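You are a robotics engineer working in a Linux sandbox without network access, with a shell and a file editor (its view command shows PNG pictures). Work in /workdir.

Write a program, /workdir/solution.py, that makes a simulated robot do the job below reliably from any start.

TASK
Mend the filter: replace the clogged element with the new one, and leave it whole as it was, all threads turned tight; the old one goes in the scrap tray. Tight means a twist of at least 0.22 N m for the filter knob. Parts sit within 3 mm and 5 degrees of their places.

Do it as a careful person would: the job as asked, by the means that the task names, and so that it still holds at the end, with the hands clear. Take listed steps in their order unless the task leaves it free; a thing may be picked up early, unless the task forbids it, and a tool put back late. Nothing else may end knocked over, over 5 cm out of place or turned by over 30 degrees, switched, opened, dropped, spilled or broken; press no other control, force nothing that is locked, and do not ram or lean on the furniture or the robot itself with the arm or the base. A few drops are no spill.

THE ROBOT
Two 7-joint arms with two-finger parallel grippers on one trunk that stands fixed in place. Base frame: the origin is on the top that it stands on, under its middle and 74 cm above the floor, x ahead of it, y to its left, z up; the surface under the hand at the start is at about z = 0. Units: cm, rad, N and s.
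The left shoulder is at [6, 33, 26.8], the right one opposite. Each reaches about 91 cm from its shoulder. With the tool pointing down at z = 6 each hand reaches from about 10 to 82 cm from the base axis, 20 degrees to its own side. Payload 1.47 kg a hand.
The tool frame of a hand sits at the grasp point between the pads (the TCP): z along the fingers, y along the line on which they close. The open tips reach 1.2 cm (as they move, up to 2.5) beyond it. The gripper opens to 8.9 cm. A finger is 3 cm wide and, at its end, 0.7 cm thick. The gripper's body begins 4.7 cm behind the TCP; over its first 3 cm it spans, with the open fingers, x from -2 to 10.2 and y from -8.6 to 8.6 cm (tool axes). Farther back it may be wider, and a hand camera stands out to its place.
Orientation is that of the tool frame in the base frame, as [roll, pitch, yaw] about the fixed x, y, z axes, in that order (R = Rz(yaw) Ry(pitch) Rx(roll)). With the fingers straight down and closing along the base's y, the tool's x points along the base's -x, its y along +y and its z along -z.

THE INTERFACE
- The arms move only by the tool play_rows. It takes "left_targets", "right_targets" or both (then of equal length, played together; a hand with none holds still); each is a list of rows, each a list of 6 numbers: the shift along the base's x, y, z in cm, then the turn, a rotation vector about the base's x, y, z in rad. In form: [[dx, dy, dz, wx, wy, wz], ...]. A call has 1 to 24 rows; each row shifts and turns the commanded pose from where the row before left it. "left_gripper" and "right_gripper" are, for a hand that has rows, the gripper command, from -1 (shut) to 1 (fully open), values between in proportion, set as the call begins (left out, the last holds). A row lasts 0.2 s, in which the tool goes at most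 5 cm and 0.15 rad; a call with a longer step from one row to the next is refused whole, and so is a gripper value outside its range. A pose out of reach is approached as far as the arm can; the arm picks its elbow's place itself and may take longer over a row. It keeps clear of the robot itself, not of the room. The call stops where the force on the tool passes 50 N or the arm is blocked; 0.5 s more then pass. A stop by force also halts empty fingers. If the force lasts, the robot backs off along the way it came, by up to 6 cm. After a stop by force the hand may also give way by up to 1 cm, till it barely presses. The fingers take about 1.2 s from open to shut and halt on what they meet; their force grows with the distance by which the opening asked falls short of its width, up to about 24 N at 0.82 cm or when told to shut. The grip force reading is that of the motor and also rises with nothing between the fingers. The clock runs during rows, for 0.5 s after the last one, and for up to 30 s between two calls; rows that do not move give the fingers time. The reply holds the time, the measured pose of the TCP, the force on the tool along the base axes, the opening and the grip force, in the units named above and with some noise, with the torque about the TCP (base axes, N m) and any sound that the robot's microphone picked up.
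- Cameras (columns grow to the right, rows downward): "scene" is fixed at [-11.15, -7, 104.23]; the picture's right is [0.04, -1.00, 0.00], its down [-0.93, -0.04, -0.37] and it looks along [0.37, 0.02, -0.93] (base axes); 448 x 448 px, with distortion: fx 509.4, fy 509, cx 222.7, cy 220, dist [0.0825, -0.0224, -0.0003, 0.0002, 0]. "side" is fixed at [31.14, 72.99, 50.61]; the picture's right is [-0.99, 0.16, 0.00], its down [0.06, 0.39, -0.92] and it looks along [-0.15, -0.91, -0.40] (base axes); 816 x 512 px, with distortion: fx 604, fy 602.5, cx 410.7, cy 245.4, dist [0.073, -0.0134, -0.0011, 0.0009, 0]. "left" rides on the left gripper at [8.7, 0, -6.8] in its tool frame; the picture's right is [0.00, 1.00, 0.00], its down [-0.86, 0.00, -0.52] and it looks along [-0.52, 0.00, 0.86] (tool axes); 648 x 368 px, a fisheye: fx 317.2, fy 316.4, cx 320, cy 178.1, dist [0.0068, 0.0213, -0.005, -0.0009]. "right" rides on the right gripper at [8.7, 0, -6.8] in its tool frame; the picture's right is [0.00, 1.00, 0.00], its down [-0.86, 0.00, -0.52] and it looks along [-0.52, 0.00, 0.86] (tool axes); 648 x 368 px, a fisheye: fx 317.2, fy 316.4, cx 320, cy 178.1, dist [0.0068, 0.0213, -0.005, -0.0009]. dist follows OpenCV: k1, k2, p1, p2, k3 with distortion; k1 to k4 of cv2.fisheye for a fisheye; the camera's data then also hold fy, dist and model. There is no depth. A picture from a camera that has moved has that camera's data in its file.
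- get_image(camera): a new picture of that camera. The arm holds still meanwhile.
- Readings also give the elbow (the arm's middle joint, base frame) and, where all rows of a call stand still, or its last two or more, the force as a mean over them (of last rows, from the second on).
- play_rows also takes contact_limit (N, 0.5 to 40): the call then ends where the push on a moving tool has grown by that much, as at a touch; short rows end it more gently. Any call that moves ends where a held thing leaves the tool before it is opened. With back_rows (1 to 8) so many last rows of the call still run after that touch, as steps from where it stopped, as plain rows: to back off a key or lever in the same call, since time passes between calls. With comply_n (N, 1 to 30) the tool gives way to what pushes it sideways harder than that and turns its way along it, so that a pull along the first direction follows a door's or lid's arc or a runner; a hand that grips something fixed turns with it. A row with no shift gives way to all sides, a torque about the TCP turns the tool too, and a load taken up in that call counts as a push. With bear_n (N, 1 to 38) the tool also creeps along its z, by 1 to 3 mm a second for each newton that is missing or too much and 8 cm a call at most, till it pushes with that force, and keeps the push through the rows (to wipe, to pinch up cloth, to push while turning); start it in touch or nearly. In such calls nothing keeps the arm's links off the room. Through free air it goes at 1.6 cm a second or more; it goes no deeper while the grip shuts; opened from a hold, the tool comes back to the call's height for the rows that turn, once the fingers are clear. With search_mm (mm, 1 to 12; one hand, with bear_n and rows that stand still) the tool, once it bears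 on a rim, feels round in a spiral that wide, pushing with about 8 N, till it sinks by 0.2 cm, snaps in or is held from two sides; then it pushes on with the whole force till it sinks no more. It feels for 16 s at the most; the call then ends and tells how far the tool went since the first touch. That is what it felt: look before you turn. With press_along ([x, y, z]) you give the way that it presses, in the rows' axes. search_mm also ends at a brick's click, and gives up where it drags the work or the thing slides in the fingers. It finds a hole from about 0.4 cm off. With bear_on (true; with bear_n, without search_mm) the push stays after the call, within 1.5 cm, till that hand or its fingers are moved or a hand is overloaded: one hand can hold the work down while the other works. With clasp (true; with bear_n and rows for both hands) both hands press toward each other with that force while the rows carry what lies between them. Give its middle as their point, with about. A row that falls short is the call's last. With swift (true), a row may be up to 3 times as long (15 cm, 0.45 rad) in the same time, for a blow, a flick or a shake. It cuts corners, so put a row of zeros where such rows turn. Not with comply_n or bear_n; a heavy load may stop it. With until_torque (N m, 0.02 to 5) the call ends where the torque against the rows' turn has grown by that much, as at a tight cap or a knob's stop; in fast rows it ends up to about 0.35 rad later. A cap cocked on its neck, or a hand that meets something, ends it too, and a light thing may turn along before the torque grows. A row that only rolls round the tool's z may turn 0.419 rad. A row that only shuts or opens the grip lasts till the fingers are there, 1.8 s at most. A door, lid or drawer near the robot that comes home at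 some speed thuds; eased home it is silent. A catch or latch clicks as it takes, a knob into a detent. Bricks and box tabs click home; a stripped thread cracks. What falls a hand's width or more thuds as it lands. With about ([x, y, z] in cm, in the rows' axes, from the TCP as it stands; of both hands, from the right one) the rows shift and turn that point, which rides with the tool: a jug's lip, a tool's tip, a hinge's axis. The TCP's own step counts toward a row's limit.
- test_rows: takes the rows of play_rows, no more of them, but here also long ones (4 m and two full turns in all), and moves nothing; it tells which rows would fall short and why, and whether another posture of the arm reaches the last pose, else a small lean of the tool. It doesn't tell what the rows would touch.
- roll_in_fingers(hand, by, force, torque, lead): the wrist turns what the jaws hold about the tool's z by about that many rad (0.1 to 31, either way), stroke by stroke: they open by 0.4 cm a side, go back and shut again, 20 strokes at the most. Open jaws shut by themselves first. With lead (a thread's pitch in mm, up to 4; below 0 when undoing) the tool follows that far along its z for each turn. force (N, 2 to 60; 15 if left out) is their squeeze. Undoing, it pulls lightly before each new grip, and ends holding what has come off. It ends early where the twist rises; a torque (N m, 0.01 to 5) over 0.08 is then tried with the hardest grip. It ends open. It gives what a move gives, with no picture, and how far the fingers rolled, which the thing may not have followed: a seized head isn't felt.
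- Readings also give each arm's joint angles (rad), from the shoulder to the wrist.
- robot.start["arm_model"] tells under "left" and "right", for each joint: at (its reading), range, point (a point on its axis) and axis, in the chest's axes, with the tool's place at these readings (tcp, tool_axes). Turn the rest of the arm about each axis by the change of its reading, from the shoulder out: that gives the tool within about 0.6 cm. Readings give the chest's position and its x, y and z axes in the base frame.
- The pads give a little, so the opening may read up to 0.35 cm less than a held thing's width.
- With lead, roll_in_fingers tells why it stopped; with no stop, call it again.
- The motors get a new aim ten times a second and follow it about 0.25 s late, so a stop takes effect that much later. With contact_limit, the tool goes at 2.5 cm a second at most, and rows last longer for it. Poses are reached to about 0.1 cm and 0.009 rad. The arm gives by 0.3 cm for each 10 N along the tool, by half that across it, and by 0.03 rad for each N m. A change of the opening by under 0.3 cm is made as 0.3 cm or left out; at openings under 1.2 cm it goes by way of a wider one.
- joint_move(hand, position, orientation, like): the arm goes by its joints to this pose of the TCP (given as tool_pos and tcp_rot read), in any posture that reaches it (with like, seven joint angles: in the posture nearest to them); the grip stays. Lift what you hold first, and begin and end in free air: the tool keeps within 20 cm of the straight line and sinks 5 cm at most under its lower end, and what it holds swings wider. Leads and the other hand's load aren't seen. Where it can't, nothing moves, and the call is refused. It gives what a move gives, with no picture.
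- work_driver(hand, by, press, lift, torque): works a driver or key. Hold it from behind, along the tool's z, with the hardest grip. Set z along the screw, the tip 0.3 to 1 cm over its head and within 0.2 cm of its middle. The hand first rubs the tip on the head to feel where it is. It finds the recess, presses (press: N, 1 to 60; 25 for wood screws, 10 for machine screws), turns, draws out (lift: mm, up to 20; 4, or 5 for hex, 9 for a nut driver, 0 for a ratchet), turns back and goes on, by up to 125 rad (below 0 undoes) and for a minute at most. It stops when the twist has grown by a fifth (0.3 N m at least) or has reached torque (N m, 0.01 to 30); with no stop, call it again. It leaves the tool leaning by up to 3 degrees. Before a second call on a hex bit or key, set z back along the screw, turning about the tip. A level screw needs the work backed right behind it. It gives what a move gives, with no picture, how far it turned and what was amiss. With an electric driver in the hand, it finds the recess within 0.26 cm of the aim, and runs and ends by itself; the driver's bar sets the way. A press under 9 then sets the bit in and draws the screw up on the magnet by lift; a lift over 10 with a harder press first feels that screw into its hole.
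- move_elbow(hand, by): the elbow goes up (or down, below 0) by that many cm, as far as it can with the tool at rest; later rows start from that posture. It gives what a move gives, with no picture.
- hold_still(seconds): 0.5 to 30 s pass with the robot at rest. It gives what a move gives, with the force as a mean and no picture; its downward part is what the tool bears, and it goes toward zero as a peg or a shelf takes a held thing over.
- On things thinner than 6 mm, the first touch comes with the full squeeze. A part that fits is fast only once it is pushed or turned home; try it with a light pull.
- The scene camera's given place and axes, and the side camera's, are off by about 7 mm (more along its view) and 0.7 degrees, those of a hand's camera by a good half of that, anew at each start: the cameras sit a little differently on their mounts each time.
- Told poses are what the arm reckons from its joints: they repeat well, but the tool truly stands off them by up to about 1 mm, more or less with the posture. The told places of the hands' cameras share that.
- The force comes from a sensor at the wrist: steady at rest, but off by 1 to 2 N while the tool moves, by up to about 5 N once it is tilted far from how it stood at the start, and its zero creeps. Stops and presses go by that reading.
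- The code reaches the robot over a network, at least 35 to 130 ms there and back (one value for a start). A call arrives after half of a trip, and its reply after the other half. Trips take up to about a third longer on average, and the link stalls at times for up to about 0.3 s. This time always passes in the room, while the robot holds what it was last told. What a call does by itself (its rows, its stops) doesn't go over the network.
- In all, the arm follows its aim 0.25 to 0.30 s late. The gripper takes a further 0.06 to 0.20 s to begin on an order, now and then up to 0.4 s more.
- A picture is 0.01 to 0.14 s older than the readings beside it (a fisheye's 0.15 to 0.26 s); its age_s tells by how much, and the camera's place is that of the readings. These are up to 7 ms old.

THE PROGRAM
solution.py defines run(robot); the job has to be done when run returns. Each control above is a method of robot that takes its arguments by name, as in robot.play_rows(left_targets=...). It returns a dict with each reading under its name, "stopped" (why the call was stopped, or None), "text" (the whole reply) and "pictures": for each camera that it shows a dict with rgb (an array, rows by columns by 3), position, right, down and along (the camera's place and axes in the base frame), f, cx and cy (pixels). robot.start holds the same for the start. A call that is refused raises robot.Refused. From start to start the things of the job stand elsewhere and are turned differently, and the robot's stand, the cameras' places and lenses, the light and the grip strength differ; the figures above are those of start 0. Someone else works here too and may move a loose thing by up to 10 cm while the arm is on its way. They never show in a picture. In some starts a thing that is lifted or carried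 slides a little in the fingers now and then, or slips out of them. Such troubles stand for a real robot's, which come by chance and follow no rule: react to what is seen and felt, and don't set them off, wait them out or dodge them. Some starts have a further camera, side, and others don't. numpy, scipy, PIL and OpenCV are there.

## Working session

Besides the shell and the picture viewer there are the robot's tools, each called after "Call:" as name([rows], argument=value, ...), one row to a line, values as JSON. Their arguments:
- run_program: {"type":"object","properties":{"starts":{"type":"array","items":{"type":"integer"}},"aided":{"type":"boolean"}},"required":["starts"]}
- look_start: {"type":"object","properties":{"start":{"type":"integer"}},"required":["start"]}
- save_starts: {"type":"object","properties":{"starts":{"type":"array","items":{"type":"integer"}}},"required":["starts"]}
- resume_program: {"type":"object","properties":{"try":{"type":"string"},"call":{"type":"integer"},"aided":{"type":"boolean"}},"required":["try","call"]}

Start 0 reads:
t: 0.0
left_tool_pos: [37.41, 11.74, 37.85]
left_tcp_rot: [3.141, 0.002, -3.14]
left_force: [0.0, 0.0, 0.0]
left_torque: [0.0, 0.0, 0.0]
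left_opening: 8.88
left_gripper_force: 0.0
left_joint angles: [0.826, -0.326, -0.183, 1.934, -0.059, 1.529, -2.485]
left_elbow: [3.6, 36.98, 56.2]
right_tool_pos: [32.73, -21.5, 36.2]
right_tcp_rot: [-3.138, 0.0, -3.14]
right_force: [0.0, 0.0, 0.0]
right_torque: [0.0, 0.0, 0.0]
right_opening: 8.88
right_gripper_force: 0.2
right_joint angles: [1.044, -0.705, -0.407, 2.199, -0.262, 1.607, -2.426]
right_elbow: [0.11, -47.3, 52.19]
chest position: [-0.01, -0.0, 26.8]
chest axes: [[1.0, 0.0004, 0.0], [-0.0004, 1.0, 0.0], [0.0, 0.0, 1.0]]
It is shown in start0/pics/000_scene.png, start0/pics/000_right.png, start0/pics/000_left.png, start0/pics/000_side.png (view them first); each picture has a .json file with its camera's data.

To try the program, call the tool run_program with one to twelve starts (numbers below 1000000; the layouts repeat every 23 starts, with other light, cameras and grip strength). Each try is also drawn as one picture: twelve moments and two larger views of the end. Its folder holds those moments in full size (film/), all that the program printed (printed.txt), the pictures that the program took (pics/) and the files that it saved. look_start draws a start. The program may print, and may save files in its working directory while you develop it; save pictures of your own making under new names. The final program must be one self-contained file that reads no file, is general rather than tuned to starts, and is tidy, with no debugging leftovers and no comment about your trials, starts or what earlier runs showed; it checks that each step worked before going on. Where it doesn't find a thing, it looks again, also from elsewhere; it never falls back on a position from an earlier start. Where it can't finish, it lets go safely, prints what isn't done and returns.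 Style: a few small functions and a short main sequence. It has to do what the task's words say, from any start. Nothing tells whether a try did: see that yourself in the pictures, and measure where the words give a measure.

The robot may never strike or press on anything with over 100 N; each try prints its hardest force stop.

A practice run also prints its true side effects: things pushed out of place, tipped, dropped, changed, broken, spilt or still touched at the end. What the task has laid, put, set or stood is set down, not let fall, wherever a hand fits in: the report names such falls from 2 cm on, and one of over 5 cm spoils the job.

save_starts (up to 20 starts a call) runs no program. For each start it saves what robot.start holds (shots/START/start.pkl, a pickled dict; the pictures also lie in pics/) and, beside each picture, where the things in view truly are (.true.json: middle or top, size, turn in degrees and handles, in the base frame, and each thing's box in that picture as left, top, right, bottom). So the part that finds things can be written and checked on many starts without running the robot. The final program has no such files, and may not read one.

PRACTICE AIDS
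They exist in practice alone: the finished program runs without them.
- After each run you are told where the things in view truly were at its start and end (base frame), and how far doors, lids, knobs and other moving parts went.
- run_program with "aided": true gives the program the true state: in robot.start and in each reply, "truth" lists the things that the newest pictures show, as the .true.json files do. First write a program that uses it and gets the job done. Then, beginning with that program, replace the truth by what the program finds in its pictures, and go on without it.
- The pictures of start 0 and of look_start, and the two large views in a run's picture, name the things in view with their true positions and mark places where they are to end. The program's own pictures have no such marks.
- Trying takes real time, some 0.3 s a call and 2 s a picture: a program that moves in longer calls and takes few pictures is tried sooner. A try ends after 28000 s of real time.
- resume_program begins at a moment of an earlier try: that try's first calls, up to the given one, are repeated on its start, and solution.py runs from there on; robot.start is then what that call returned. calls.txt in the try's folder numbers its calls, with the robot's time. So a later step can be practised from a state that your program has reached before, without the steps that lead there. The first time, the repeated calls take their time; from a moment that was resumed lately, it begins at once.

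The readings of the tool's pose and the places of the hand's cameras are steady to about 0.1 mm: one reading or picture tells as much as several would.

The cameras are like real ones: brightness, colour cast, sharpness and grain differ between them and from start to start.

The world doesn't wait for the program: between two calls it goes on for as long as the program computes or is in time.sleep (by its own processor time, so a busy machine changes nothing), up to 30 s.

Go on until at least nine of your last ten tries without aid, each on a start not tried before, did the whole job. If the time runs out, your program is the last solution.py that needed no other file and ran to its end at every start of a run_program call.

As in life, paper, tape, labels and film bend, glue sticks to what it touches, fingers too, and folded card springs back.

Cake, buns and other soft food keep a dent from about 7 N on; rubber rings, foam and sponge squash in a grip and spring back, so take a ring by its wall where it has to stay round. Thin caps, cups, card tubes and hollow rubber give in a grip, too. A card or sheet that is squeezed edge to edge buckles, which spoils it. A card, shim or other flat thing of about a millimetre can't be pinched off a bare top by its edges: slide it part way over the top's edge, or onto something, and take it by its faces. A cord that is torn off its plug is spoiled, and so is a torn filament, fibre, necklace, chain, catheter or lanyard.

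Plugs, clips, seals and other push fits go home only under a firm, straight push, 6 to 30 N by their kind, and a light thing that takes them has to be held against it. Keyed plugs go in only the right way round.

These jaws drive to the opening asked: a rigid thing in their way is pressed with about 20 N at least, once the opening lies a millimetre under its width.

```bash
cd /workdir; ls -laR . | head -50; cat start0/pics/*.json; nproc; python3 -V
```

```text
.:
total 16
drwxr-xr-x  4 agent agent 4096 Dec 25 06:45 .
drwxr-xr-x 22 root  root  4096 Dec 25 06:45 ..
drwxr-xr-x  2 agent agent 4096 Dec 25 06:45 pics
drwxr-xr-x  3 agent agent 4096 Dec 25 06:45 start0

./pics:
total 8
drwxr-xr-x 2 agent agent 4096 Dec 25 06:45 .
drwxr-xr-x 4 agent agent 4096 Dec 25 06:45 ..

./start0:
total 12
drwxr-xr-x 3 agent agent 4096 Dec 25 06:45 .
drwxr-xr-x 4 agent agent 4096 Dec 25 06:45 ..
drwxr-xr-x 2 agent agent 4096 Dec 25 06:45 pics

./start0/pics:
total 1464
drwxr-xr-x 2 agent agent   4096 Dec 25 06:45 .
drwxr-xr-x 3 agent agent   4096 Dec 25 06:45 ..
-rw-r--r-- 1 agent agent    268 Jan  1  1970 000_left.json
-rw-r--r-- 1 agent agent 335717 Jan  1  1970 000_left.png
-rw-r--r-- 1 agent agent    270 Jan  1  1970 000_right.json
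-rw-r--r-- 1 agent agent 291885 Jan  1  1970 000_right.png
-rw-r--r-- 1 agent agent    275 Jan  1  1970 000_scene.json
-rw-r--r-- 1 agent agent 256176 Jan  1  1970 000_scene.png
-rw-r--r-- 1 agent agent    272 Jan  1  1970 000_side.json
-rw-r--r-- 1 agent agent 584099 Jan  1  1970 000_side.png
{"position": [28.74, 11.72, 44.6], "right": [-0.0021, 1.0, -0.0007], "down": [0.8558, 0.0022, 0.5174], "along": [0.5174, 0.0006, -0.8558], "f": 317.2, "cx": 320.0, "cy": 178.1, "fy": 316.4, "dist": [0.0068, 0.0213, -0.005, -0.0009], "model": "fisheye", "age_s": 0.254}{"position": [24.0, -21.52, 42.95], "right": [-0.0018, 1.0, -0.0041], "down": [0.8567, 0.0036, 0.5159], "along": [0.5159, -0.0026, -0.8567], "f": 317.2, "cx": 320.0, "cy": 178.1, "fy": 316.4, "dist": [0.0068, 0.0213, -0.005, -0.0009], "model": "fisheye", "age_s": 0.186}{"position": [-11.15, -7.0, 104.23], "right": [0.0407, -0.9992, 0.0], "down": [-0.9268, -0.0377, -0.3737], "along": [0.3734, 0.0152, -0.9275], "f": 509.4, "cx": 222.7, "cy": 220.0, "fy": 509.0, "dist": [0.0825, -0.0224, -0.0003, 0.0002, 0], "model": "radial", "age_s": 0.024}{"position": [31.14, 72.99, 50.61], "right": [-0.9872, 0.1596, 0.0], "down": [0.0631, 0.3905, -0.9184], "along": [-0.1466, -0.9067, -0.3956], "f": 604.0, "cx": 410.7, "cy": 245.4, "fy": 602.5, "dist": [0.073, -0.0134, -0.0011, 0.0009, 0], "model": "radial", "age_s": 0.03}2
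Python 3.13.15
```

View /workdir/start0/pics/000_scene.png

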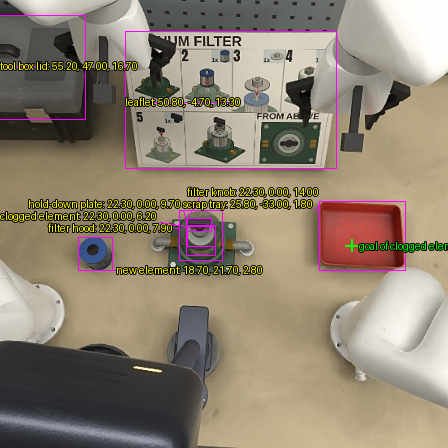

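View /workdir/start0/pics/000_side.png

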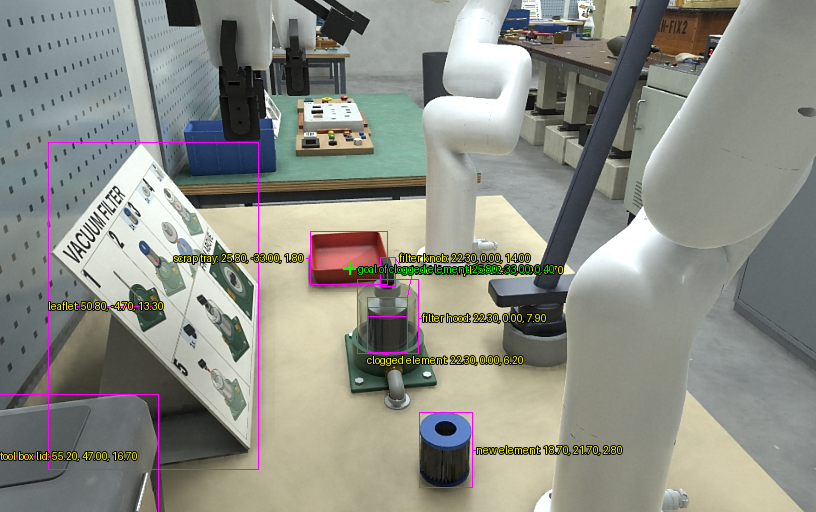

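View /workdir/start0/pics/000_left.png

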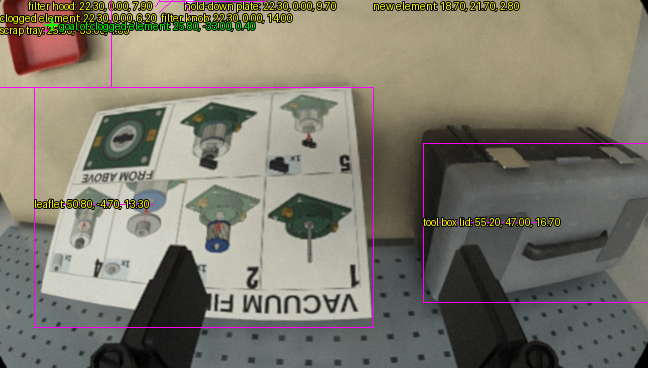

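View /workdir/start0/pics/000_right.png

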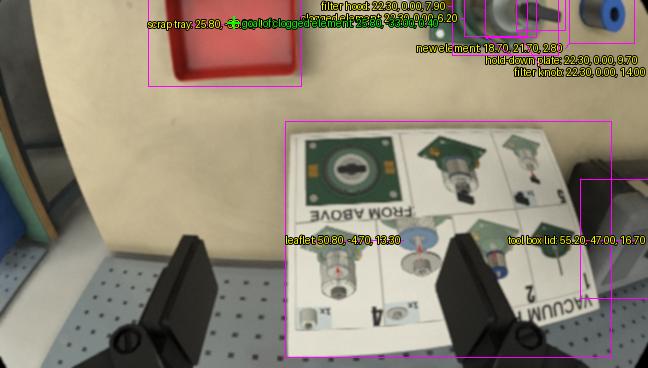

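Call:
save_starts(starts=[0,1,2,3,4,5,6,7,8,9,10,11,12,13,14,15,16,17,18,19])

```text
shots/0: start.pkl, pics/000_scene.true.json, pics/000_right.true.json, pics/000_left.true.json, pics/000_side.true.json
shots/1: start.pkl, pics/000_scene.true.json, pics/000_right.true.json, pics/000_left.true.json, pics/000_side.true.json
shots/2: start.pkl, pics/000_scene.true.json, pics/000_right.true.json, pics/000_left.true.json, pics/000_side.true.json
shots/3: start.pkl, pics/000_scene.true.json, pics/000_right.true.json, pics/000_left.true.json, pics/000_side.true.json
shots/4: start.pkl, pics/000_scene.true.json, pics/000_right.true.json, pics/000_left.true.json, pics/000_side.true.json
shots/5: start.pkl, pics/000_scene.true.json, pics/000_right.true.json, pics/000_left.true.json, pics/000_side.true.json
shots/6: start.pkl, pics/000_scene.true.json, pics/000_right.true.json, pics/000_left.true.json, pics/000_side.true.json
shots/7: start.pkl, pics/000_scene.true.json, pics/000_right.true.json, pics/000_left.true.json, pics/000_side.true.json
shots/8: start.pkl, pics/000_scene.true.json, pics/000_right.true.json, pics/000_left.true.json, pics/000_side.true.json
shots/9: start.pkl, pics/000_scene.true.json, pics/000_right.true.json, pics/000_left.true.json, pics/000_side.true.json
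shots/10: start.pkl, pics/000_scene.true.json, pics/000_right.true.json, pics/000_left.true.json, pics/000_side.true.json
shots/11: start.pkl, pics/000_scene.true.json, pics/000_right.true.json, pics/000_left.true.json, pics/000_side.true.json
shots/12: start.pkl, pics/000_scene.true.json, pics/000_right.true.json, pics/000_left.true.json, pics/000_side.true.json
shots/13: start.pkl, pics/000_scene.true.json, pics/000_right.true.json, pics/000_left.true.json, pics/000_side.true.json
shots/14: start.pkl, pics/000_scene.true.json, pics/000_right.true.json, pics/000_left.true.json, pics/000_side.true.json
shots/15: start.pkl, pics/000_scene.true.json, pics/000_right.true.json, pics/000_left.true.json, pics/000_side.true.json
shots/16: start.pkl, pics/000_scene.true.json, pics/000_right.true.json, pics/000_left.true.json, pics/000_side.true.json
shots/17: start.pkl, pics/000_scene.true.json, pics/000_right.true.json, pics/000_left.true.json, pics/000_side.true.json
shots/18: start.pkl, pics/000_scene.true.json, pics/000_right.true.json, pics/000_left.true.json, pics/000_side.true.json
shots/19: start.pkl, pics/000_scene.true.json, pics/000_right.true.json, pics/000_left.true.json, pics/000_side.true.json
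```

```bash
cd /workdir; ls -R shots | head -40; ls pics | head -30
```

```text
shots:
0
1
10
11
12
13
14
15
16
17
18
19
2
3
4
5
6
7
8
9

shots/0:
pics
start.pkl

shots/0/pics:
000_left.json
000_left.png
000_left.true.json
000_right.json
000_right.png
000_right.true.json
000_scene.json
000_scene.png
000_scene.true.json
000_side.json
000_side.png
000_side.true.json
```

Call:
save_starts(starts=[20,21,22,23,24,25,26,27,28,29,30,31,32,33,34,35,36,37,38,39])

```text
shots/20: start.pkl, pics/000_scene.true.json, pics/000_right.true.json, pics/000_left.true.json, pics/000_side.true.json
shots/21: start.pkl, pics/000_scene.true.json, pics/000_right.true.json, pics/000_left.true.json, pics/000_side.true.json
shots/22: start.pkl, pics/000_scene.true.json, pics/000_right.true.json, pics/000_left.true.json, pics/000_side.true.json
shots/23: start.pkl, pics/000_scene.true.json, pics/000_right.true.json, pics/000_left.true.json, pics/000_side.true.json
shots/24: start.pkl, pics/000_scene.true.json, pics/000_right.true.json, pics/000_left.true.json, pics/000_side.true.json
shots/25: start.pkl, pics/000_scene.true.json, pics/000_right.true.json, pics/000_left.true.json, pics/000_side.true.json
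shots/26: start.pkl, pics/000_scene.true.json, pics/000_right.true.json, pics/000_left.true.json, pics/000_side.true.json
shots/27: start.pkl, pics/000_scene.true.json, pics/000_right.true.json, pics/000_left.true.json, pics/000_side.true.json
shots/28: start.pkl, pics/000_scene.true.json, pics/000_right.true.json, pics/000_left.true.json, pics/000_side.true.json
shots/29: start.pkl, pics/000_scene.true.json, pics/000_right.true.json, pics/000_left.true.json, pics/000_side.true.json
shots/30: start.pkl, pics/000_scene.true.json, pics/000_right.true.json, pics/000_left.true.json, pics/000_side.true.json
shots/31: start.pkl, pics/000_scene.true.json, pics/000_right.true.json, pics/000_left.true.json, pics/000_side.true.json
shots/32: start.pkl, pics/000_scene.true.json, pics/000_right.true.json, pics/000_left.true.json, pics/000_side.true.json
shots/33: start.pkl, pics/000_scene.true.json, pics/000_right.true.json, pics/000_left.true.json, pics/000_side.true.json
shots/34: start.pkl, pics/000_scene.true.json, pics/000_right.true.json, pics/000_left.true.json, pics/000_side.true.json
shots/35: start.pkl, pics/000_scene.true.json, pics/000_right.true.json, pics/000_left.true.json, pics/000_side.true.json
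shots/36: start.pkl, pics/000_scene.true.json, pics/000_right.true.json, pics/000_left.true.json, pics/000_side.true.json
shots/37: start.pkl, pics/000_scene.true.json, pics/000_right.true.json, pics/000_left.true.json, pics/000_side.true.json
shots/38: start.pkl, pics/000_scene.true.json, pics/000_right.true.json, pics/000_left.true.json, pics/000_side.true.json
shots/39: start.pkl, pics/000_scene.true.json, pics/000_right.true.json, pics/000_left.true.json, pics/000_side.true.json
```

```bash
cd /workdir; cat shots/0/pics/000_scene.true.json; echo; python3 -c "
import pickle
d=pickle.load(open('shots/0/start.pkl','rb'))
for k,v in d.items():
    if k=='pictures':
        for c,p in v.items(): print(c,{a:(b if a!='rgb' else b.shape) for a,b in p.items()})
    else: print(k,repr(v))
"
```

```text
{"time_s": 0.0, "things": [{"name": "new element", "centre": [18.7, 21.7, 2.8], "size": [5.6, 5.6, 5.5], "yaw": -18.0, "tilt": 0, "foot_top_z": [0.0, 5.5], "box": [78, 237, 112, 270]}, {"name": "hold-down plate", "centre": [22.3, 0.0, 9.7], "size": [5.4, 5.4, 1.6], "yaw": -90.0, "tilt": 0, "foot_top_z": [8.9, 10.5], "box": [187, 225, 215, 246]}, {"name": "filter hood", "centre": [22.3, 0.0, 7.9], "size": [8.4, 8.4, 9.0], "yaw": -90.0, "tilt": 0, "foot_top_z": [3.4, 12.5], "box": [179, 210, 222, 260]}, {"name": "filter knob", "centre": [22.3, 0.0, 14.0], "size": [4.4, 2.0, 3.0], "yaw": -90.0, "tilt": 0, "foot_top_z": [12.5, 15.5], "box": [187, 218, 211, 231]}, {"name": "clogged element", "centre": [22.3, 0.0, 6.2], "size": [5.6, 5.6, 5.5], "yaw": -90.0, "tilt": 0, "foot_top_z": [3.4, 8.9], "box": [186, 226, 215, 255]}, {"name": "tray", "top": [25.8, -33.0, 0.4], "size": [15.4, 12.4], "yaw": -90.0}, {"name": "leaflet", "centre": [50.8, -4.7, 13.3], "size": [42.0, 19.3, 26.5], "yaw":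 -87.0, "tilt": 0, "foot_top_z": [0.0, 26.5], "box": [125, 31, 336, 168]}, {"name": "scrap tray", "centre": [25.8, -33.0, 1.8], "size": [17.0, 14.0, 3.5], "yaw": -90.0, "tilt": 0, "foot_top_z": [0.0, 3.5], "box": [319, 201, 405, 270]}, {"name": "tool box lid", "centre": [55.2, 47.0, 16.7], "handles": [[44.6, 46.5, 13.1]], "moves": "turns", "axis": [-0.05, 1.0, 0.0], "pivot": [65.9, 47.6, 12.5], "now": -0.0, "shut_open": [0.0, 105.0], "box": [-10, 15, 85, 119]}]}
stopped None
text 't: 0.0\nleft_tool_pos: [37.41, 11.74, 37.85]\nleft_tcp_rot: [3.141, 0.002, -3.14]\nleft_force: [0.0, 0.0, 0.0]\nleft_torque: [0.0, 0.0, 0.0]\nleft_opening: 8.88\nleft_gripper_force: 0.0\nleft_joint angles: [0.826, -0.326, -0.183, 1.934, -0.059, 1.529, -2.485]\nleft_elbow: [3.6, 36.98, 56.2]\nright_tool_pos: [32.73, -21.5, 36.2]\nright_tcp_rot: [-3.138, 0.0, -3.14]\nright_force: [0.0, 0.0, 0.0]\nright_torque: [0.0, 0.0, 0.0]\nright_opening: 8.88\nright_gripper_force: 0.2\nright_joint angles: [1.044, -0.705, -0.407, 2.199, -0.262, 1.607, -2.426]\nright_elbow: [0.11, -47.3, 52.19]\nchest position: [-0.01, -0.0, 26.8]\nchest axes: [[1.0, 0.0004, 0.0], [-0.0004, 1.0, 0.0], [0.0, 0.0, 1.0]]'
t 0.0
left_tool_pos [37.41, 11.74, 37.85]
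left_tcp_rot [3.141, 0.002, -3.14]
left_force [0.0, 0.0, 0.0]
left_torque [0.0, 0.0, 0.0]
left_opening 8.88
left_gripper_force 0.0
left_joint angles [0.826, -0.326, -0.183, 1.934, -0.059, 1.529, -2.485]
left_elbow [3.6, 36.98, 56.2]
right_tool_pos [32.73, -21.5, 36.2]
right_tcp_rot [-3.138, 0.0, -3.14]
right_force [0.0, 0.0, 0.0]
right_torque [0.0, 0.0, 0.0]
right_opening 8.88
right_gripper_force 0.2
right_joint angles [1.044, -0.705, -0.407, 2.199, -0.262, 1.607, -2.426]
right_elbow [0.11, -47.3, 52.19]
chest position [-0.01, -0.0, 26.8]
chest axes [[1.0, 0.0004, 0.0], [-0.0004, 1.0, 0.0], [0.0, 0.0, 1.0]]
scene {'position': array([-11.15,  -7.  , 104.23]), 'right': array([ 0.0407, -0.9992,  0.    ]), 'down': array([-0.9268, -0.0377, -0.3737]), 'along': array([ 0.3734,  0.0152, -0.9275]), 'f': 509.4, 'cx': 222.7, 'cy': 220.0, 'fy': 509.0, 'dist': array([ 0.0825, -0.0224, -0.0003,  0.0002,  0.    ]), 'model': 'radial', 'age_s': 0.024, 'rgb': (448, 448, 3)}
right {'position': array([ 24.  , -21.52,  42.95]), 'right': array([-0.0018,  1.    , -0.0041]), 'down': array([0.8567, 0.0036, 0.5159]), 'along': array([ 0.5159, -0.0026, -0.8567]), 'f': 317.2, 'cx': 320.0, 'cy': 178.1, 'fy': 316.4, 'dist': array([ 0.0068,  0.0213, -0.005 , -0.0009]), 'model': 'fisheye', 'age_s': 0.186, 'rgb': (368, 648, 3)}
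left {'position': array([28.74, 11.72, 44.6 ]), 'right': array([-2.1e-03,  1.0e+00, -7.0e-04]), 'down': array([0.8558, 0.0022, 0.5174]), 'along': array([ 5.174e-01,  6.000e-04, -8.558e-01]), 'f': 317.2, 'cx': 320.0, 'cy': 178.1, 'fy': 316.4, 'dist': array([ 0.0068,  0.0213, -0.005 , -0.0009]), 'model': 'fisheye', 'age_s': 0.254, 'rgb': (368, 648, 3)}
side {'position': array([31.14, 72.99, 50.61]), 'right': array([-0.9872,  0.1596,  0.    ]), 'down': array([ 0.0631,  0.3905, -0.9184]), 'along': array([-0.1466, -0.9067, -0.3956]), 'f': 604.0, 'cx': 410.7, 'cy': 245.4, 'fy': 602.5, 'dist': array([ 0.073 , -0.0134, -0.0011,  0.0009,  0.    ]), 'model': 'radial', 'age_s': 0.03, 'rgb': (512, 816, 3)}
arm_model {'left': {'at': [0.82572, -0.32673, -0.18413, 1.93365, -0.05969, 1.52856, -2.48605], 'range': [[-3.05433, 3.05433], [-2.02458, 2.05949], [-3.05433, 3.05433], [-0.05236, 3.15905], [-3.05433, 3.05433], [-1.65806, 3.10669], [-3.05433, 3.05433]], 'point': [[6.0, 33.0, 0.0], [6.0, 33.0, 0.0], [-0.37, 39.91, 27.75], [3.65, 36.97, 29.41], [31.35, 16.33, 35.73], [31.35, 16.33, 35.73], [37.39, 11.71, 26.04]], 'axis': [[0.0, 0.0, -1.0], [0.735, 0.6781, 0.0], [0.2176, -0.2358, -0.9471], [0.605, 0.7941, -0.0587], [-0.7933, 0.6075, 0.0412], [0.608, 0.7939, 0.0009], [-0.0014, -0.0001, 1.0]], 'slides': [False, False, False, False, False, False, False], 'tcp': [37.41, 11.71, 11.06], 'tool_axes': [[-1.0, -0.0021, -0.0014], [-0.0021, 1.0, 0.0001], [0.0014, 0.0001, -1.0]]}, 'right': {'at': [1.04406, -0.70546, -0.40701, 2.19911, -0.26197, 1.6071, -2.42566], 'range': [[-3.05433, 3.05433], [-2.02458, 2.05949], [-3.05433, 3.05433], [-0.05236, 3.15905], [-3.05433, 3.05433], [-1.65806, 3.10669], [-3.05433, 3.05433]], 'point': [[6.0, -33.0, 0.0], [6.0, -33.0, 0.0], [-3.55, -49.42, 22.31], [0.09,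 -47.29, 25.44], [26.99, -26.45, 34.09], [26.99, -26.45, 34.09], [32.71, -21.48, 24.38]], 'axis': [[0.0, 0.0, 1.0], [-0.8644, 0.5028, 0.0], [-0.326, -0.5605, 0.7613], [-0.6423, 0.7222, 0.2566], [0.7528, 0.6574, 0.0342], [-0.6577, 0.7533, -0.0022], [-0.0001, -0.003, -1.0]], 'slides': [False, False, False, False, False, False, False], 'tcp': [32.71, -21.52, 9.4], 'tool_axes': [[-1.0, -0.0018, 0.0001], [-0.0018, 1.0, -0.003], [-0.0001, -0.003, -1.0]]}}
```

```bash
cd /workdir; cat > summ.py <<'E'
import pickle,json,glob,os
for s in range(40):
    d=pickle.load(open(f'shots/{s}/start.pkl','rb'))
    th={}
    for f in glob.glob(f'shots/{s}/pics/*.true.json'):
        for t in json.load(open(f))['things']: th[t['name']]=t
    print('==',s,list(d['pictures']),d['left_tool_pos'],d['right_tool_pos'],d['pictures']['scene']['position'],d['pictures']['scene']['rgb'].shape, d['arm_model']['left']['point'][0])
    if s<24:
      for n,t in sorted(th.items()):
        if n=='tray': continue
        print('   ',n,t.get('centre'),t.get('size'),t.get('yaw'),t.get('foot_top_z'))
E
python3 summ.py
```

```text
== 0 ['scene', 'right', 'left', 'side'] [37.41, 11.74, 37.85] [32.73, -21.5, 36.2] [-11.15  -7.   104.23] (448, 448, 3) [6.0, 33.0, 0.0]
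    clogged element [22.3, 0.0, 6.2] [5.6, 5.6, 5.5] -90.0 [3.4, 8.9]
    filter hood [22.3, 0.0, 7.9] [8.4, 8.4, 9.0] -90.0 [3.4, 12.5]
    filter knob [22.3, 0.0, 14.0] [4.4, 2.0, 3.0] -90.0 [12.5, 15.5]
    hold-down plate [22.3, 0.0, 9.7] [5.4, 5.4, 1.6] -90.0 [8.9, 10.5]
    leaflet [50.8, -4.7, 13.3] [42.0, 19.3, 26.5] -87.0 [0.0, 26.5]
    new element [18.7, 21.7, 2.8] [5.6, 5.6, 5.5] -18.0 [0.0, 5.5]
    scrap tray [25.8, -33.0, 1.8] [17.0, 14.0, 3.5] -90.0 [0.0, 3.5]
    tool box lid [55.2, 47.0, 16.7] None None None
== 1 ['scene', 'right', 'left', 'side'] [34.92, 17.74, 42.68] [36.93, -13.07, 41.86] [ 20.07   6.82 111.79] (448, 448, 3) [6.0, 33.0, 0.0]
    clogged element [32.3, 5.0, 6.2] [5.6, 5.6, 5.5] -90.0 [3.4, 8.9]
    filter hood [32.3, 5.0, 7.9] [8.4, 8.4, 9.0] -90.0 [3.4, 12.5]
    filter knob [32.3, 5.0, 14.0] [4.4, 2.0, 3.0] -90.0 [12.5, 15.5]
    hold-down plate [32.3, 5.0, 9.7] [5.4, 5.4, 1.6] -90.0 [8.9, 10.5]
    leaflet [55.3, 3.7, 13.3] [42.0, 19.3, 26.5] -94.0 [0.0, 26.5]
    new element [31.2, 32.9, 2.8] [5.6, 5.6, 5.5] -50.0 [0.0, 5.5]
    scrap tray [35.8, -28.0, 1.8] [17.0, 14.0, 3.5] -90.0 [0.0, 3.5]
== 2 ['scene', 'right', 'left', 'side'] [31.82, -3.69, 37.29] [43.79, -49.57, 42.93] [ 17.73 -46.87 140.96] (448, 448, 3) [6.0, 33.0, 0.0]
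    clogged element [22.3, -5.0, 6.2] [5.6, 5.6, 5.5] -90.0 [3.4, 8.9]
    filter hood [22.3, -5.0, 7.9] [8.4, 8.4, 9.0] -90.0 [3.4, 12.5]
    filter knob [22.3, -5.0, 14.0] [4.4, 2.0, 3.0] -90.0 [12.5, 15.5]
    hold-down plate [22.3, -5.0, 9.7] [5.4, 5.4, 1.6] -90.0 [8.9, 10.5]
    leaflet [53.9, -7.1, 13.3] [42.0, 19.3, 26.5] -96.0 [0.0, 26.5]
    new element [35.8, -0.8, 2.8] [5.6, 5.6, 5.5] 97.0 [0.0, 5.5]
== 3 ['scene', 'right', 'left', 'side'] [35.45, 16.68, 41.57] [38.4, -7.64, 40.14] [-8.96  0.25 78.43] (448, 448, 3) [6.0, 33.0, 0.0]
    clogged element [22.3, 5.0, 6.2] [5.6, 5.6, 5.5] -90.0 [3.4, 8.9]
    filter hood [22.3, 5.0, 7.9] [8.4, 8.4, 9.0] -90.0 [3.4, 12.5]
    filter knob [22.3, 5.0, 14.0] [4.4, 2.0, 3.0] -90.0 [12.5, 15.5]
    hold-down plate [22.3, 5.0, 9.7] [5.4, 5.4, 1.6] -90.0 [8.9, 10.5]
    leaflet [50.8, 8.1, 13.3] [42.0, 19.3, 26.5] -94.0 [0.0, 26.5]
    new element [24.4, 31.2, 2.8] [5.6, 5.6, 5.5] -164.0 [0.0, 5.5]
== 4 ['scene', 'right', 'left', 'side'] [33.65, 20.09, 40.86] [49.0, -5.8, 36.06] [  4.38 -10.49 106.79] (448, 448, 3) [6.0, 33.0, 0.0]
    clogged element [27.3, 10.0, 6.2] [5.6, 5.6, 5.5] -90.0 [3.4, 8.9]
    filter hood [27.3, 10.0, 7.9] [8.4, 8.4, 9.0] -90.0 [3.4, 12.5]
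    filter knob [27.3, 10.0, 14.0] [4.4, 2.0, 3.0] -90.0 [12.5, 15.5]
    hold-down plate [27.3, 10.0, 9.7] [5.4, 5.4, 1.6] -90.0 [8.9, 10.5]
    leaflet [46.8, 11.5, 13.3] [42.0, 19.3, 26.5] -91.0 [0.0, 26.5]
    new element [10.3, 22.1, 2.8] [5.6, 5.6, 5.5] 82.0 [0.0, 5.5]
    scrap tray [30.8, -23.0, 1.8] [17.0, 14.0, 3.5] -90.0 [0.0, 3.5]
== 5 ['scene', 'right', 'left', 'side'] [36.53, 14.23, 43.66] [35.68, -15.97, 41.64] [ -3.14  -3.1  102.73] (448, 448, 3) [6.0, 33.0, 0.0]
    clogged element [27.3, 5.0, 6.2] [5.6, 5.6, 5.5] -90.0 [3.4, 8.9]
    filter hood [27.3, 5.0, 7.9] [8.4, 8.4, 9.0] -90.0 [3.4, 12.5]
    filter knob [27.3, 5.0, 14.0] [4.4, 2.0, 3.0] -90.0 [12.5, 15.5]
    hold-down plate [27.3, 5.0, 9.7] [5.4, 5.4, 1.6] -90.0 [8.9, 10.5]
    leaflet [57.1, -2.2, 13.3] [42.0, 19.3, 26.5] -87.0 [0.0, 26.5]
    new element [35.3, 24.1, 2.8] [5.6, 5.6, 5.5] 45.0 [0.0, 5.5]
    scrap tray [30.8, -28.0, 1.8] [17.0, 14.0, 3.5] -90.0 [0.0, 3.5]
== 6 ['scene', 'right', 'left', 'side'] [33.49, 31.93, 39.97] [39.09, -1.62, 41.29] [ 11.13  20.51 108.56] (448, 448, 3) [6.0, 33.0, 0.0]
    clogged element [27.3, 10.0, 6.2] [5.6, 5.6, 5.5] -90.0 [3.4, 8.9]
    filter hood [27.3, 10.0, 7.9] [8.4, 8.4, 9.0] -90.0 [3.4, 12.5]
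    filter knob [27.3, 10.0, 14.0] [4.4, 2.0, 3.0] -90.0 [12.5, 15.5]
    hold-down plate [27.3, 10.0, 9.7] [5.4, 5.4, 1.6] -90.0 [8.9, 10.5]
    leaflet [53.7, 2.3, 13.3] [42.0, 19.3, 26.5] -77.0 [0.0, 26.5]
    new element [30.2, 38.0, 2.8] [5.6, 5.6, 5.5] -160.0 [0.0, 5.5]
    tool box lid [60.2, 57.0, 16.7] None None None
== 7 ['scene', 'right', 'left', 'side'] [36.08, 15.17, 37.02] [37.03, -12.83, 36.1] [ -7.76  -7.07 109.28] (448, 448, 3) [6.0, 33.0, 0.0]
    clogged element [22.3, 0.0, 6.2] [5.6, 5.6, 5.5] -90.0 [3.4, 8.9]
    filter hood [22.3, 0.0, 7.9] [8.4, 8.4, 9.0] -90.0 [3.4, 12.5]
    filter knob [22.3, 0.0, 14.0] [4.4, 2.0, 3.0] -90.0 [12.5, 15.5]
    hold-down plate [22.3, 0.0, 9.7] [5.4, 5.4, 1.6] -90.0 [8.9, 10.5]
    leaflet [51.3, -3.0, 13.3] [42.0, 19.3, 26.5] -83.0 [0.0, 26.5]
    new element [28.4, 35.0, 2.8] [5.6, 5.6, 5.5] -42.0 [0.0, 5.5]
    scrap tray [25.8, -33.0, 1.8] [17.0, 14.0, 3.5] -90.0 [0.0, 3.5]
    tool box lid [55.2, 47.0, 16.7] None None None
== 8 ['scene', 'right', 'left', 'side'] [37.83, 10.17, 41.4] [34.58, -18.34, 39.35] [ -3.53 -21.27 101.79] (448, 448, 3) [6.0, 33.0, 0.0]
    clogged element [22.3, 0.0, 6.2] [5.6, 5.6, 5.5] -90.0 [3.4, 8.9]
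    filter hood [22.3, 0.0, 7.9] [8.4, 8.4, 9.0] -90.0 [3.4, 12.5]
    filter knob [22.3, 0.0, 14.0] [4.4, 2.0, 3.0] -90.0 [12.5, 15.5]
    hold-down plate [22.3, 0.0, 9.7] [5.4, 5.4, 1.6] -90.0 [8.9, 10.5]
    leaflet [52.4, -2.7, 13.3] [42.0, 19.3, 26.5] -96.0 [0.0, 26.5]
    new element [30.9, 16.2, 2.8] [5.6, 5.6, 5.5] 154.0 [0.0, 5.5]
    scrap tray [25.8, -33.0, 1.8] [17.0, 14.0, 3.5] -90.0 [0.0, 3.5]
== 9 ['scene', 'right', 'left', 'side'] [36.24, 14.79, 37.28] [36.6, -13.91, 33.3] [  2.6   -3.97 108.58] (448, 448, 3) [6.0, 33.0, 0.0]
    clogged element [32.3, 0.0, 6.2] [5.6, 5.6, 5.5] -90.0 [3.4, 8.9]
    filter hood [32.3, 0.0, 7.9] [8.4, 8.4, 9.0] -90.0 [3.4, 12.5]
    filter knob [32.3, 0.0, 14.0] [4.4, 2.0, 3.0] -90.0 [12.5, 15.5]
    hold-down plate [32.3, 0.0, 9.7] [5.4, 5.4, 1.6] -90.0 [8.9, 10.5]
    leaflet [58.9, -2.1, 13.3] [42.0, 19.3, 26.5] -93.0 [0.0, 26.5]
    new element [41.7, 30.3, 2.8] [5.6, 5.6, 5.5] -121.0 [0.0, 5.5]
    scrap tray [35.8, -33.0, 1.8] [17.0, 14.0, 3.5] -90.0 [0.0, 3.5]
== 10 ['scene', 'right', 'left', 'side'] [31.6, 4.89, 42.05] [33.5, -20.15, 43.53] [  6.75 -25.66 104.68] (448, 448, 3) [6.0, 33.0, 0.0]
    clogged element [27.3, 0.0, 6.2] [5.6, 5.6, 5.5] -90.0 [3.4, 8.9]
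    filter hood [27.3, 0.0, 7.9] [8.4, 8.4, 9.0] -90.0 [3.4, 12.5]
    filter knob [27.3, 0.0, 14.0] [4.4, 2.0, 3.0] -90.0 [12.5, 15.5]
    hold-down plate [27.3, 0.0, 9.7] [5.4, 5.4, 1.6] -90.0 [8.9, 10.5]
    leaflet [57.5, -4.0, 13.3] [42.0, 19.3, 26.5] -84.0 [0.0, 26.5]
    new element [14.9, 10.6, 2.8] [5.6, 5.6, 5.5] -162.0 [0.0, 5.5]
    scrap tray [30.8, -33.0, 1.8] [17.0, 14.0, 3.5] -90.0 [0.0, 3.5]
== 11 ['scene', 'right', 'left', 'side'] [34.46, 18.73, 34.41] [35.41, -16.77, 40.17] [ 20.75 -22.66 105.47] (448, 448, 3) [6.0, 33.0, 0.0]
    clogged element [27.3, 5.0, 6.2] [5.6, 5.6, 5.5] -90.0 [3.4, 8.9]
    filter hood [27.3, 5.0, 7.9] [8.4, 8.4, 9.0] -90.0 [3.4, 12.5]
    filter knob [27.3, 5.0, 14.0] [4.4, 2.0, 3.0] -90.0 [12.5, 15.5]
    hold-down plate [27.3, 5.0, 9.7] [5.4, 5.4, 1.6] -90.0 [8.9, 10.5]
    leaflet [53.1, 5.8, 13.3] [42.0, 19.3, 26.5] -99.0 [0.0, 26.5]
    new element [28.6, 23.4, 2.8] [5.6, 5.6, 5.5] 95.0 [0.0, 5.5]
    scrap tray [30.8, -28.0, 1.8] [17.0, 14.0, 3.5] -90.0 [0.0, 3.5]
== 12 ['scene', 'right', 'left', 'side'] [37.53, 27.09, 33.62] [52.71, -8.4, 34.6] [ -6.97   2.74 104.49] (448, 448, 3) [6.0, 33.0, 0.0]
    clogged element [27.3, 5.0, 6.2] [5.6, 5.6, 5.5] -90.0 [3.4, 8.9]
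    filter hood [27.3, 5.0, 7.9] [8.4, 8.4, 9.0] -90.0 [3.4, 12.5]
    filter knob [27.3, 5.0, 14.0] [4.4, 2.0, 3.0] -90.0 [12.5, 15.5]
    hold-down plate [27.3, 5.0, 9.7] [5.4, 5.4, 1.6] -90.0 [8.9, 10.5]
    leaflet [57.7, -3.1, 13.3] [42.0, 19.3, 26.5] -102.0 [0.0, 26.5]
    new element [28.8, 34.6, 2.8] [5.6, 5.6, 5.5] -166.0 [0.0, 5.5]
    scrap tray [30.8, -28.0, 1.8] [17.0, 14.0, 3.5] -90.0 [0.0, 3.5]
    tool box [60.3, 52.0, 6.2] [40.0, 20.8, 12.3] -87.0 [0.0, 12.3]
    tool box lid [60.2, 52.0, 16.7] None None None
== 13 ['scene', 'right', 'left', 'side'] [35.18, 17.24, 42.07] [37.32, -11.78, 38.24] [ -6.27  -8.16 104.97] (448, 448, 3) [6.0, 33.0, 0.0]
    clogged element [22.3, 5.0, 6.2] [5.6, 5.6, 5.5] -90.0 [3.4, 8.9]
    filter hood [22.3, 5.0, 7.9] [8.4, 8.4, 9.0] -90.0 [3.4, 12.5]
    filter knob [22.3, 5.0, 14.0] [4.4, 2.0, 3.0] -90.0 [12.5, 15.5]
    hold-down plate [22.3, 5.0, 9.7] [5.4, 5.4, 1.6] -90.0 [8.9, 10.5]
    leaflet [46.2, 5.2, 13.3] [42.0, 19.3, 26.5] -108.0 [0.0, 26.5]
    new element [15.3, 18.6, 2.8] [5.6, 5.6, 5.5] 5.0 [0.0, 5.5]
    scrap tray [25.8, -28.0, 1.8] [17.0, 14.0, 3.5] -90.0 [0.0, 3.5]
== 14 ['scene', 'right', 'left', 'side'] [39.12, 24.74, 33.8] [37.65, -10.71, 34.97] [ 16.28  -6.92 113.  ] (448, 448, 3) [6.0, 33.0, 0.0]
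    clogged element [27.3, 5.0, 6.2] [5.6, 5.6, 5.5] -90.0 [3.4, 8.9]
    filter hood [27.3, 5.0, 7.9] [8.4, 8.4, 9.0] -90.0 [3.4, 12.5]
    filter knob [27.3, 5.0, 14.0] [4.4, 2.0, 3.0] -90.0 [12.5, 15.5]
    hold-down plate [27.3, 5.0, 9.7] [5.4, 5.4, 1.6] -90.0 [8.9, 10.5]
    leaflet [56.8, 5.3, 13.3] [42.0, 19.3, 26.5] -102.0 [0.0, 26.5]
    new element [26.8, 40.0, 2.8] [5.6, 5.6, 5.5] -73.0 [0.0, 5.5]
    scrap tray [30.8, -28.0, 1.8] [17.0, 14.0, 3.5] -90.0 [0.0, 3.5]
    tool box lid [60.2, 52.0, 16.7] None None None
== 15 ['scene', 'right', 'left', 'side'] [36.82, 13.23, 39.24] [35.57, -16.25, 37.97] [ -5.73   3.89 100.29] (448, 448, 3) [6.0, 33.0, 0.0]
    clogged element [27.3, 5.0, 6.2] [5.6, 5.6, 5.5] -90.0 [3.4, 8.9]
    filter hood [27.3, 5.0, 7.9] [8.4, 8.4, 9.0] -90.0 [3.4, 12.5]
    filter knob [27.3, 5.0, 14.0] [4.4, 2.0, 3.0] -90.0 [12.5, 15.5]
    hold-down plate [27.3, 5.0, 9.7] [5.4, 5.4, 1.6] -90.0 [8.9, 10.5]
    leaflet [59.5, 2.2, 13.3] [42.0, 19.3, 26.5] -91.0 [0.0, 26.5]
    new element [43.4, 23.4, 2.8] [5.6, 5.6, 5.5] 27.0 [0.0, 5.5]
    scrap tray [30.8, -28.0, 1.8] [17.0, 14.0, 3.5] -90.0 [0.0, 3.5]
== 16 ['scene', 'right', 'left', 'side'] [36.57, 14.01, 40.41] [37.29, -11.91, 42.98] [ -9.18  -9.15 105.12] (448, 448, 3) [6.0, 33.0, 0.0]
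    clogged element [27.3, 0.0, 6.2] [5.6, 5.6, 5.5] -90.0 [3.4, 8.9]
    filter hood [27.3, 0.0, 7.9] [8.4, 8.4, 9.0] -90.0 [3.4, 12.5]
    filter knob [27.3, 0.0, 14.0] [4.4, 2.0, 3.0] -90.0 [12.5, 15.5]
    hold-down plate [27.3, 0.0, 9.7] [5.4, 5.4, 1.6] -90.0 [8.9, 10.5]
    leaflet [56.6, -6.9, 13.3] [42.0, 19.3, 26.5] -89.0 [0.0, 26.5]
    new element [35.8, 32.1, 2.8] [5.6, 5.6, 5.5] 35.0 [0.0, 5.5]
== 17 ['scene', 'right', 'left', 'side'] [30.22, 24.85, 40.35] [38.49, -7.25, 42.33] [ 18.56  -7.59 107.65] (448, 448, 3) [6.0, 33.0, 0.0]
    clogged element [32.3, 10.0, 6.2] [5.6, 5.6, 5.5] -90.0 [3.4, 8.9]
    filter hood [32.3, 10.0, 7.9] [8.4, 8.4, 9.0] -90.0 [3.4, 12.5]
    filter knob [32.3, 10.0, 14.0] [4.4, 2.0, 3.0] -90.0 [12.5, 15.5]
    hold-down plate [32.3, 10.0, 9.7] [5.4, 5.4, 1.6] -90.0 [8.9, 10.5]
    leaflet [58.0, 1.6, 13.3] [42.0, 19.3, 26.5] -84.0 [0.0, 26.5]
    new element [34.9, 30.9, 2.8] [5.6, 5.6, 5.5] -132.0 [0.0, 5.5]
    scrap tray [35.8, -23.0, 1.8] [17.0, 14.0, 3.5] -90.0 [0.0, 3.5]
== 18 ['scene', 'right', 'left', 'side'] [32.95, 21.17, 43.57] [31.89, -3.7, 37.12] [ 12.71  -7.38 106.92] (448, 448, 3) [6.0, 33.0, 0.0]
    clogged element [27.3, 10.0, 6.2] [5.6, 5.6, 5.5] -90.0 [3.4, 8.9]
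    filter hood [27.3, 10.0, 7.9] [8.4, 8.4, 9.0] -90.0 [3.4, 12.5]
    filter knob [27.3, 10.0, 14.0] [4.4, 2.0, 3.0] -90.0 [12.5, 15.5]
    hold-down plate [27.3, 10.0, 9.7] [5.4, 5.4, 1.6] -90.0 [8.9, 10.5]
    leaflet [52.4, 9.4, 13.3] [42.0, 19.3, 26.5] -85.0 [0.0, 26.5]
    new element [20.8, 24.5, 2.8] [5.6, 5.6, 5.5] -98.0 [0.0, 5.5]
    scrap tray [30.8, -23.0, 1.8] [17.0, 14.0, 3.5] -90.0 [0.0, 3.5]
== 19 ['scene', 'right', 'left', 'side'] [39.05, 2.83, 41.9] [34.44, -30.89, 34.0] [  9.63  13.53 103.66] (448, 448, 3) [6.0, 33.0, 0.0]
    clogged element [32.3, -5.0, 6.2] [5.6, 5.6, 5.5] -90.0 [3.4, 8.9]
    filter hood [32.3, -5.0, 7.9] [8.4, 8.4, 9.0] -90.0 [3.4, 12.5]
    filter knob [32.3, -5.0, 14.0] [4.4, 2.0, 3.0] -90.0 [12.5, 15.5]
    hold-down plate [32.3, -5.0, 9.7] [5.4, 5.4, 1.6] -90.0 [8.9, 10.5]
    leaflet [57.1, -2.9, 13.3] [42.0, 19.3, 26.5] -104.0 [0.0, 26.5]
    new element [29.0, 15.4, 2.8] [5.6, 5.6, 5.5] -141.0 [0.0, 5.5]
    scrap tray [35.8, -38.0, 1.8] [17.0, 14.0, 3.5] -90.0 [0.0, 3.5]
== 20 ['scene', 'right', 'left', 'side'] [35.55, 16.46, 33.82] [43.85, -23.92, 37.37] [ -7.8  -10.63 105.34] (448, 448, 3) [6.0, 33.0, 0.0]
    clogged element [27.3, 0.0, 6.2] [5.6, 5.6, 5.5] -90.0 [3.4, 8.9]
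    filter hood [27.3, 0.0, 7.9] [8.4, 8.4, 9.0] -90.0 [3.4, 12.5]
    filter knob [27.3, 0.0, 14.0] [4.4, 2.0, 3.0] -90.0 [12.5, 15.5]
    hold-down plate [27.3, 0.0, 9.7] [5.4, 5.4, 1.6] -90.0 [8.9, 10.5]
    leaflet [52.8, -5.5, 13.3] [42.0, 19.3, 26.5] -97.0 [0.0, 26.5]
    new element [27.5, 28.2, 2.8] [5.6, 5.6, 5.5] -5.0 [0.0, 5.5]
    scrap tray [30.8, -33.0, 1.8] [17.0, 14.0, 3.5] -90.0 [0.0, 3.5]
    tool box lid [60.2, 47.0, 16.7] None None None
== 21 ['scene', 'right', 'left', 'side'] [36.44, 14.34, 34.03] [34.96, -17.6, 41.19] [  6.34 -13.05 139.46] (448, 448, 3) [6.0, 33.0, 0.0]
    clogged element [27.3, 5.0, 6.2] [5.6, 5.6, 5.5] -90.0 [3.4, 8.9]
    filter hood [27.3, 5.0, 7.9] [8.4, 8.4, 9.0] -90.0 [3.4, 12.5]
    filter knob [27.3, 5.0, 14.0] [4.4, 2.0, 3.0] -90.0 [12.5, 15.5]
    hold-down plate [27.3, 5.0, 9.7] [5.4, 5.4, 1.6] -90.0 [8.9, 10.5]
    leaflet [58.6, 2.6, 13.3] [42.0, 19.3, 26.5] -92.0 [0.0, 26.5]
    new element [33.9, 21.7, 2.8] [5.6, 5.6, 5.5] 117.0 [0.0, 5.5]
    scrap tray [30.8, -28.0, 1.8] [17.0, 14.0, 3.5] -90.0 [0.0, 3.5]
== 22 ['scene', 'right', 'left', 'side'] [31.68, 4.83, 40.13] [43.1, -25.45, 40.55] [ -8.85 -23.4  139.21] (448, 448, 3) [6.0, 33.0, 0.0]
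    clogged element [32.3, -5.0, 6.2] [5.6, 5.6, 5.5] -90.0 [3.4, 8.9]
    filter hood [32.3, -5.0, 7.9] [8.4, 8.4, 9.0] -90.0 [3.4, 12.5]
    filter knob [32.3, -5.0, 14.0] [4.4, 2.0, 3.0] -90.0 [12.5, 15.5]
    hold-down plate [32.3, -5.0, 9.7] [5.4, 5.4, 1.6] -90.0 [8.9, 10.5]
    leaflet [56.3, -13.4, 13.3] [42.0, 19.3, 26.5] -87.0 [0.0, 26.5]
    new element [41.5, 19.5, 2.8] [5.6, 5.6, 5.5] -10.0 [0.0, 5.5]
    scrap tray [35.8, -38.0, 1.8] [17.0, 14.0, 3.5] -90.0 [0.0, 3.5]
== 23 ['scene', 'right', 'left', 'side'] [37.27, 12.12, 34.32] [34.92, -17.53, 34.44] [-15.83 -13.8  102.2 ] (448, 448, 3) [6.0, 33.0, 0.0]
    clogged element [22.3, 0.0, 6.2] [5.6, 5.6, 5.5] -90.0 [3.4, 8.9]
    filter hood [22.3, 0.0, 7.9] [8.4, 8.4, 9.0] -90.0 [3.4, 12.5]
    filter knob [22.3, 0.0, 14.0] [4.4, 2.0, 3.0] -90.0 [12.5, 15.5]
    hold-down plate [22.3, 0.0, 9.7] [5.4, 5.4, 1.6] -90.0 [8.9, 10.5]
    leaflet [50.8, -4.7, 13.3] [42.0, 19.3, 26.5] -87.0 [0.0, 26.5]
    new element [18.7, 21.7, 2.8] [5.6, 5.6, 5.5] -18.0 [0.0, 5.5]
    scrap tray [25.8, -33.0, 1.8] [17.0, 14.0, 3.5] -90.0 [0.0, 3.5]
    tool box lid [55.2, 47.0, 16.7] None None None
== 24 ['scene', 'right', 'left', 'side'] [35.89, 15.77, 43.71] [38.38, -7.52, 43.32] [-8.79  0.18 78.59] (448, 448, 3) [6.0, 33.0, 0.0]
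== 25 ['scene', 'right', 'left', 'side'] [39.11, -2.12, 42.35] [36.5, -43.72, 33.89] [ 23.96 -28.34 106.99] (448, 448, 3) [6.0, 33.0, 0.0]
== 26 ['scene', 'right', 'left', 'side'] [34.5, 18.64, 36.64] [37.89, -10.01, 36.67] [ -9.53   0.4  105.34] (448, 448, 3) [6.0, 33.0, 0.0]
== 27 ['scene', 'right', 'left', 'side'] [35.51, 29.65, 39.09] [38.49, -7.15, 38.76] [-17.17  18.91 104.88] (448, 448, 3) [6.0, 33.0, 0.0]
== 28 ['scene', 'right', 'left', 'side'] [33.94, 19.48, 42.94] [37.69, -10.62, 42.05] [ -4.31 -10.42 102.04] (448, 448, 3) [6.0, 33.0, 0.0]
== 29 ['scene', 'right', 'left', 'side'] [26.11, 67.65, 40.59] [52.66, -8.22, 35.38] [ 49.54  32.79 118.14] (448, 448, 3) [6.0, 33.0, 0.0]
== 30 ['scene', 'right', 'left', 'side'] [34.48, 18.7, 41.09] [36.91, -13.03, 40.08] [  0.36  -6.14 111.57] (448, 448, 3) [6.0, 33.0, 0.0]
== 31 ['scene', 'right', 'left', 'side'] [37.14, 12.4, 40.52] [32.33, -22.08, 38.59] [-9.97  3.68 99.  ] (448, 448, 3) [6.0, 33.0, 0.0]
== 32 ['scene', 'right', 'left', 'side'] [36.4, 14.48, 39.51] [35.13, -17.36, 42.82] [  2.65   9.49 107.65] (448, 448, 3) [6.0, 33.0, 0.0]
== 33 ['scene', 'right', 'left', 'side'] [39.0, 3.79, 30.94] [35.01, -30.23, 33.94] [ -7.96 -17.1  138.3 ] (448, 448, 3) [6.0, 33.0, 0.0]
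== 34 ['scene', 'right', 'left', 'side'] [33.98, 19.48, 36.7] [37.86, -10.02, 39.32] [-20.54  -9.24 133.83] (448, 448, 3) [6.0, 33.0, 0.0]
== 35 ['scene', 'right', 'left', 'side'] [37.15, 27.63, 39.72] [37.69, -10.57, 36.35] [ 18.46 -15.   109.75] (448, 448, 3) [6.0, 33.0, 0.0]
== 36 ['scene', 'right', 'left', 'side'] [35.17, 17.23, 36.73] [35.45, -16.61, 38.5] [  9.4 -20.1 106.4] (448, 448, 3) [6.0, 33.0, 0.0]
== 37 ['scene', 'right', 'left', 'side'] [34.35, 18.82, 43.39] [37.52, -11.3, 36.78] [  3.13   9.17 111.23] (448, 448, 3) [6.0, 33.0, 0.0]
== 38 ['scene', 'right', 'left', 'side'] [36.47, 14.34, 39.72] [37.45, -11.48, 43.64] [ 12.03 -16.67 104.82] (448, 448, 3) [6.0, 33.0, 0.0]
== 39 ['scene', 'right', 'left', 'side'] [36.45, 14.31, 40.67] [34.77, -17.89, 39.5] [  3.64 -19.69 108.73] (448, 448, 3) [6.0, 33.0, 0.0]
```

```bash
cd /workdir; mkdir -p v; python3 -c "
from PIL import Image
for k in range(2):
    W=Image.new('RGB',(448*4,448*3))
    for i in range(12):
        W.paste(Image.open(f'shots/{k*12+i}/pics/000_scene.png'),(448*(i%4),448*(i//4)))
    W.save(f'v/scenes{k}.png')
"
```

```text
(no output)
```

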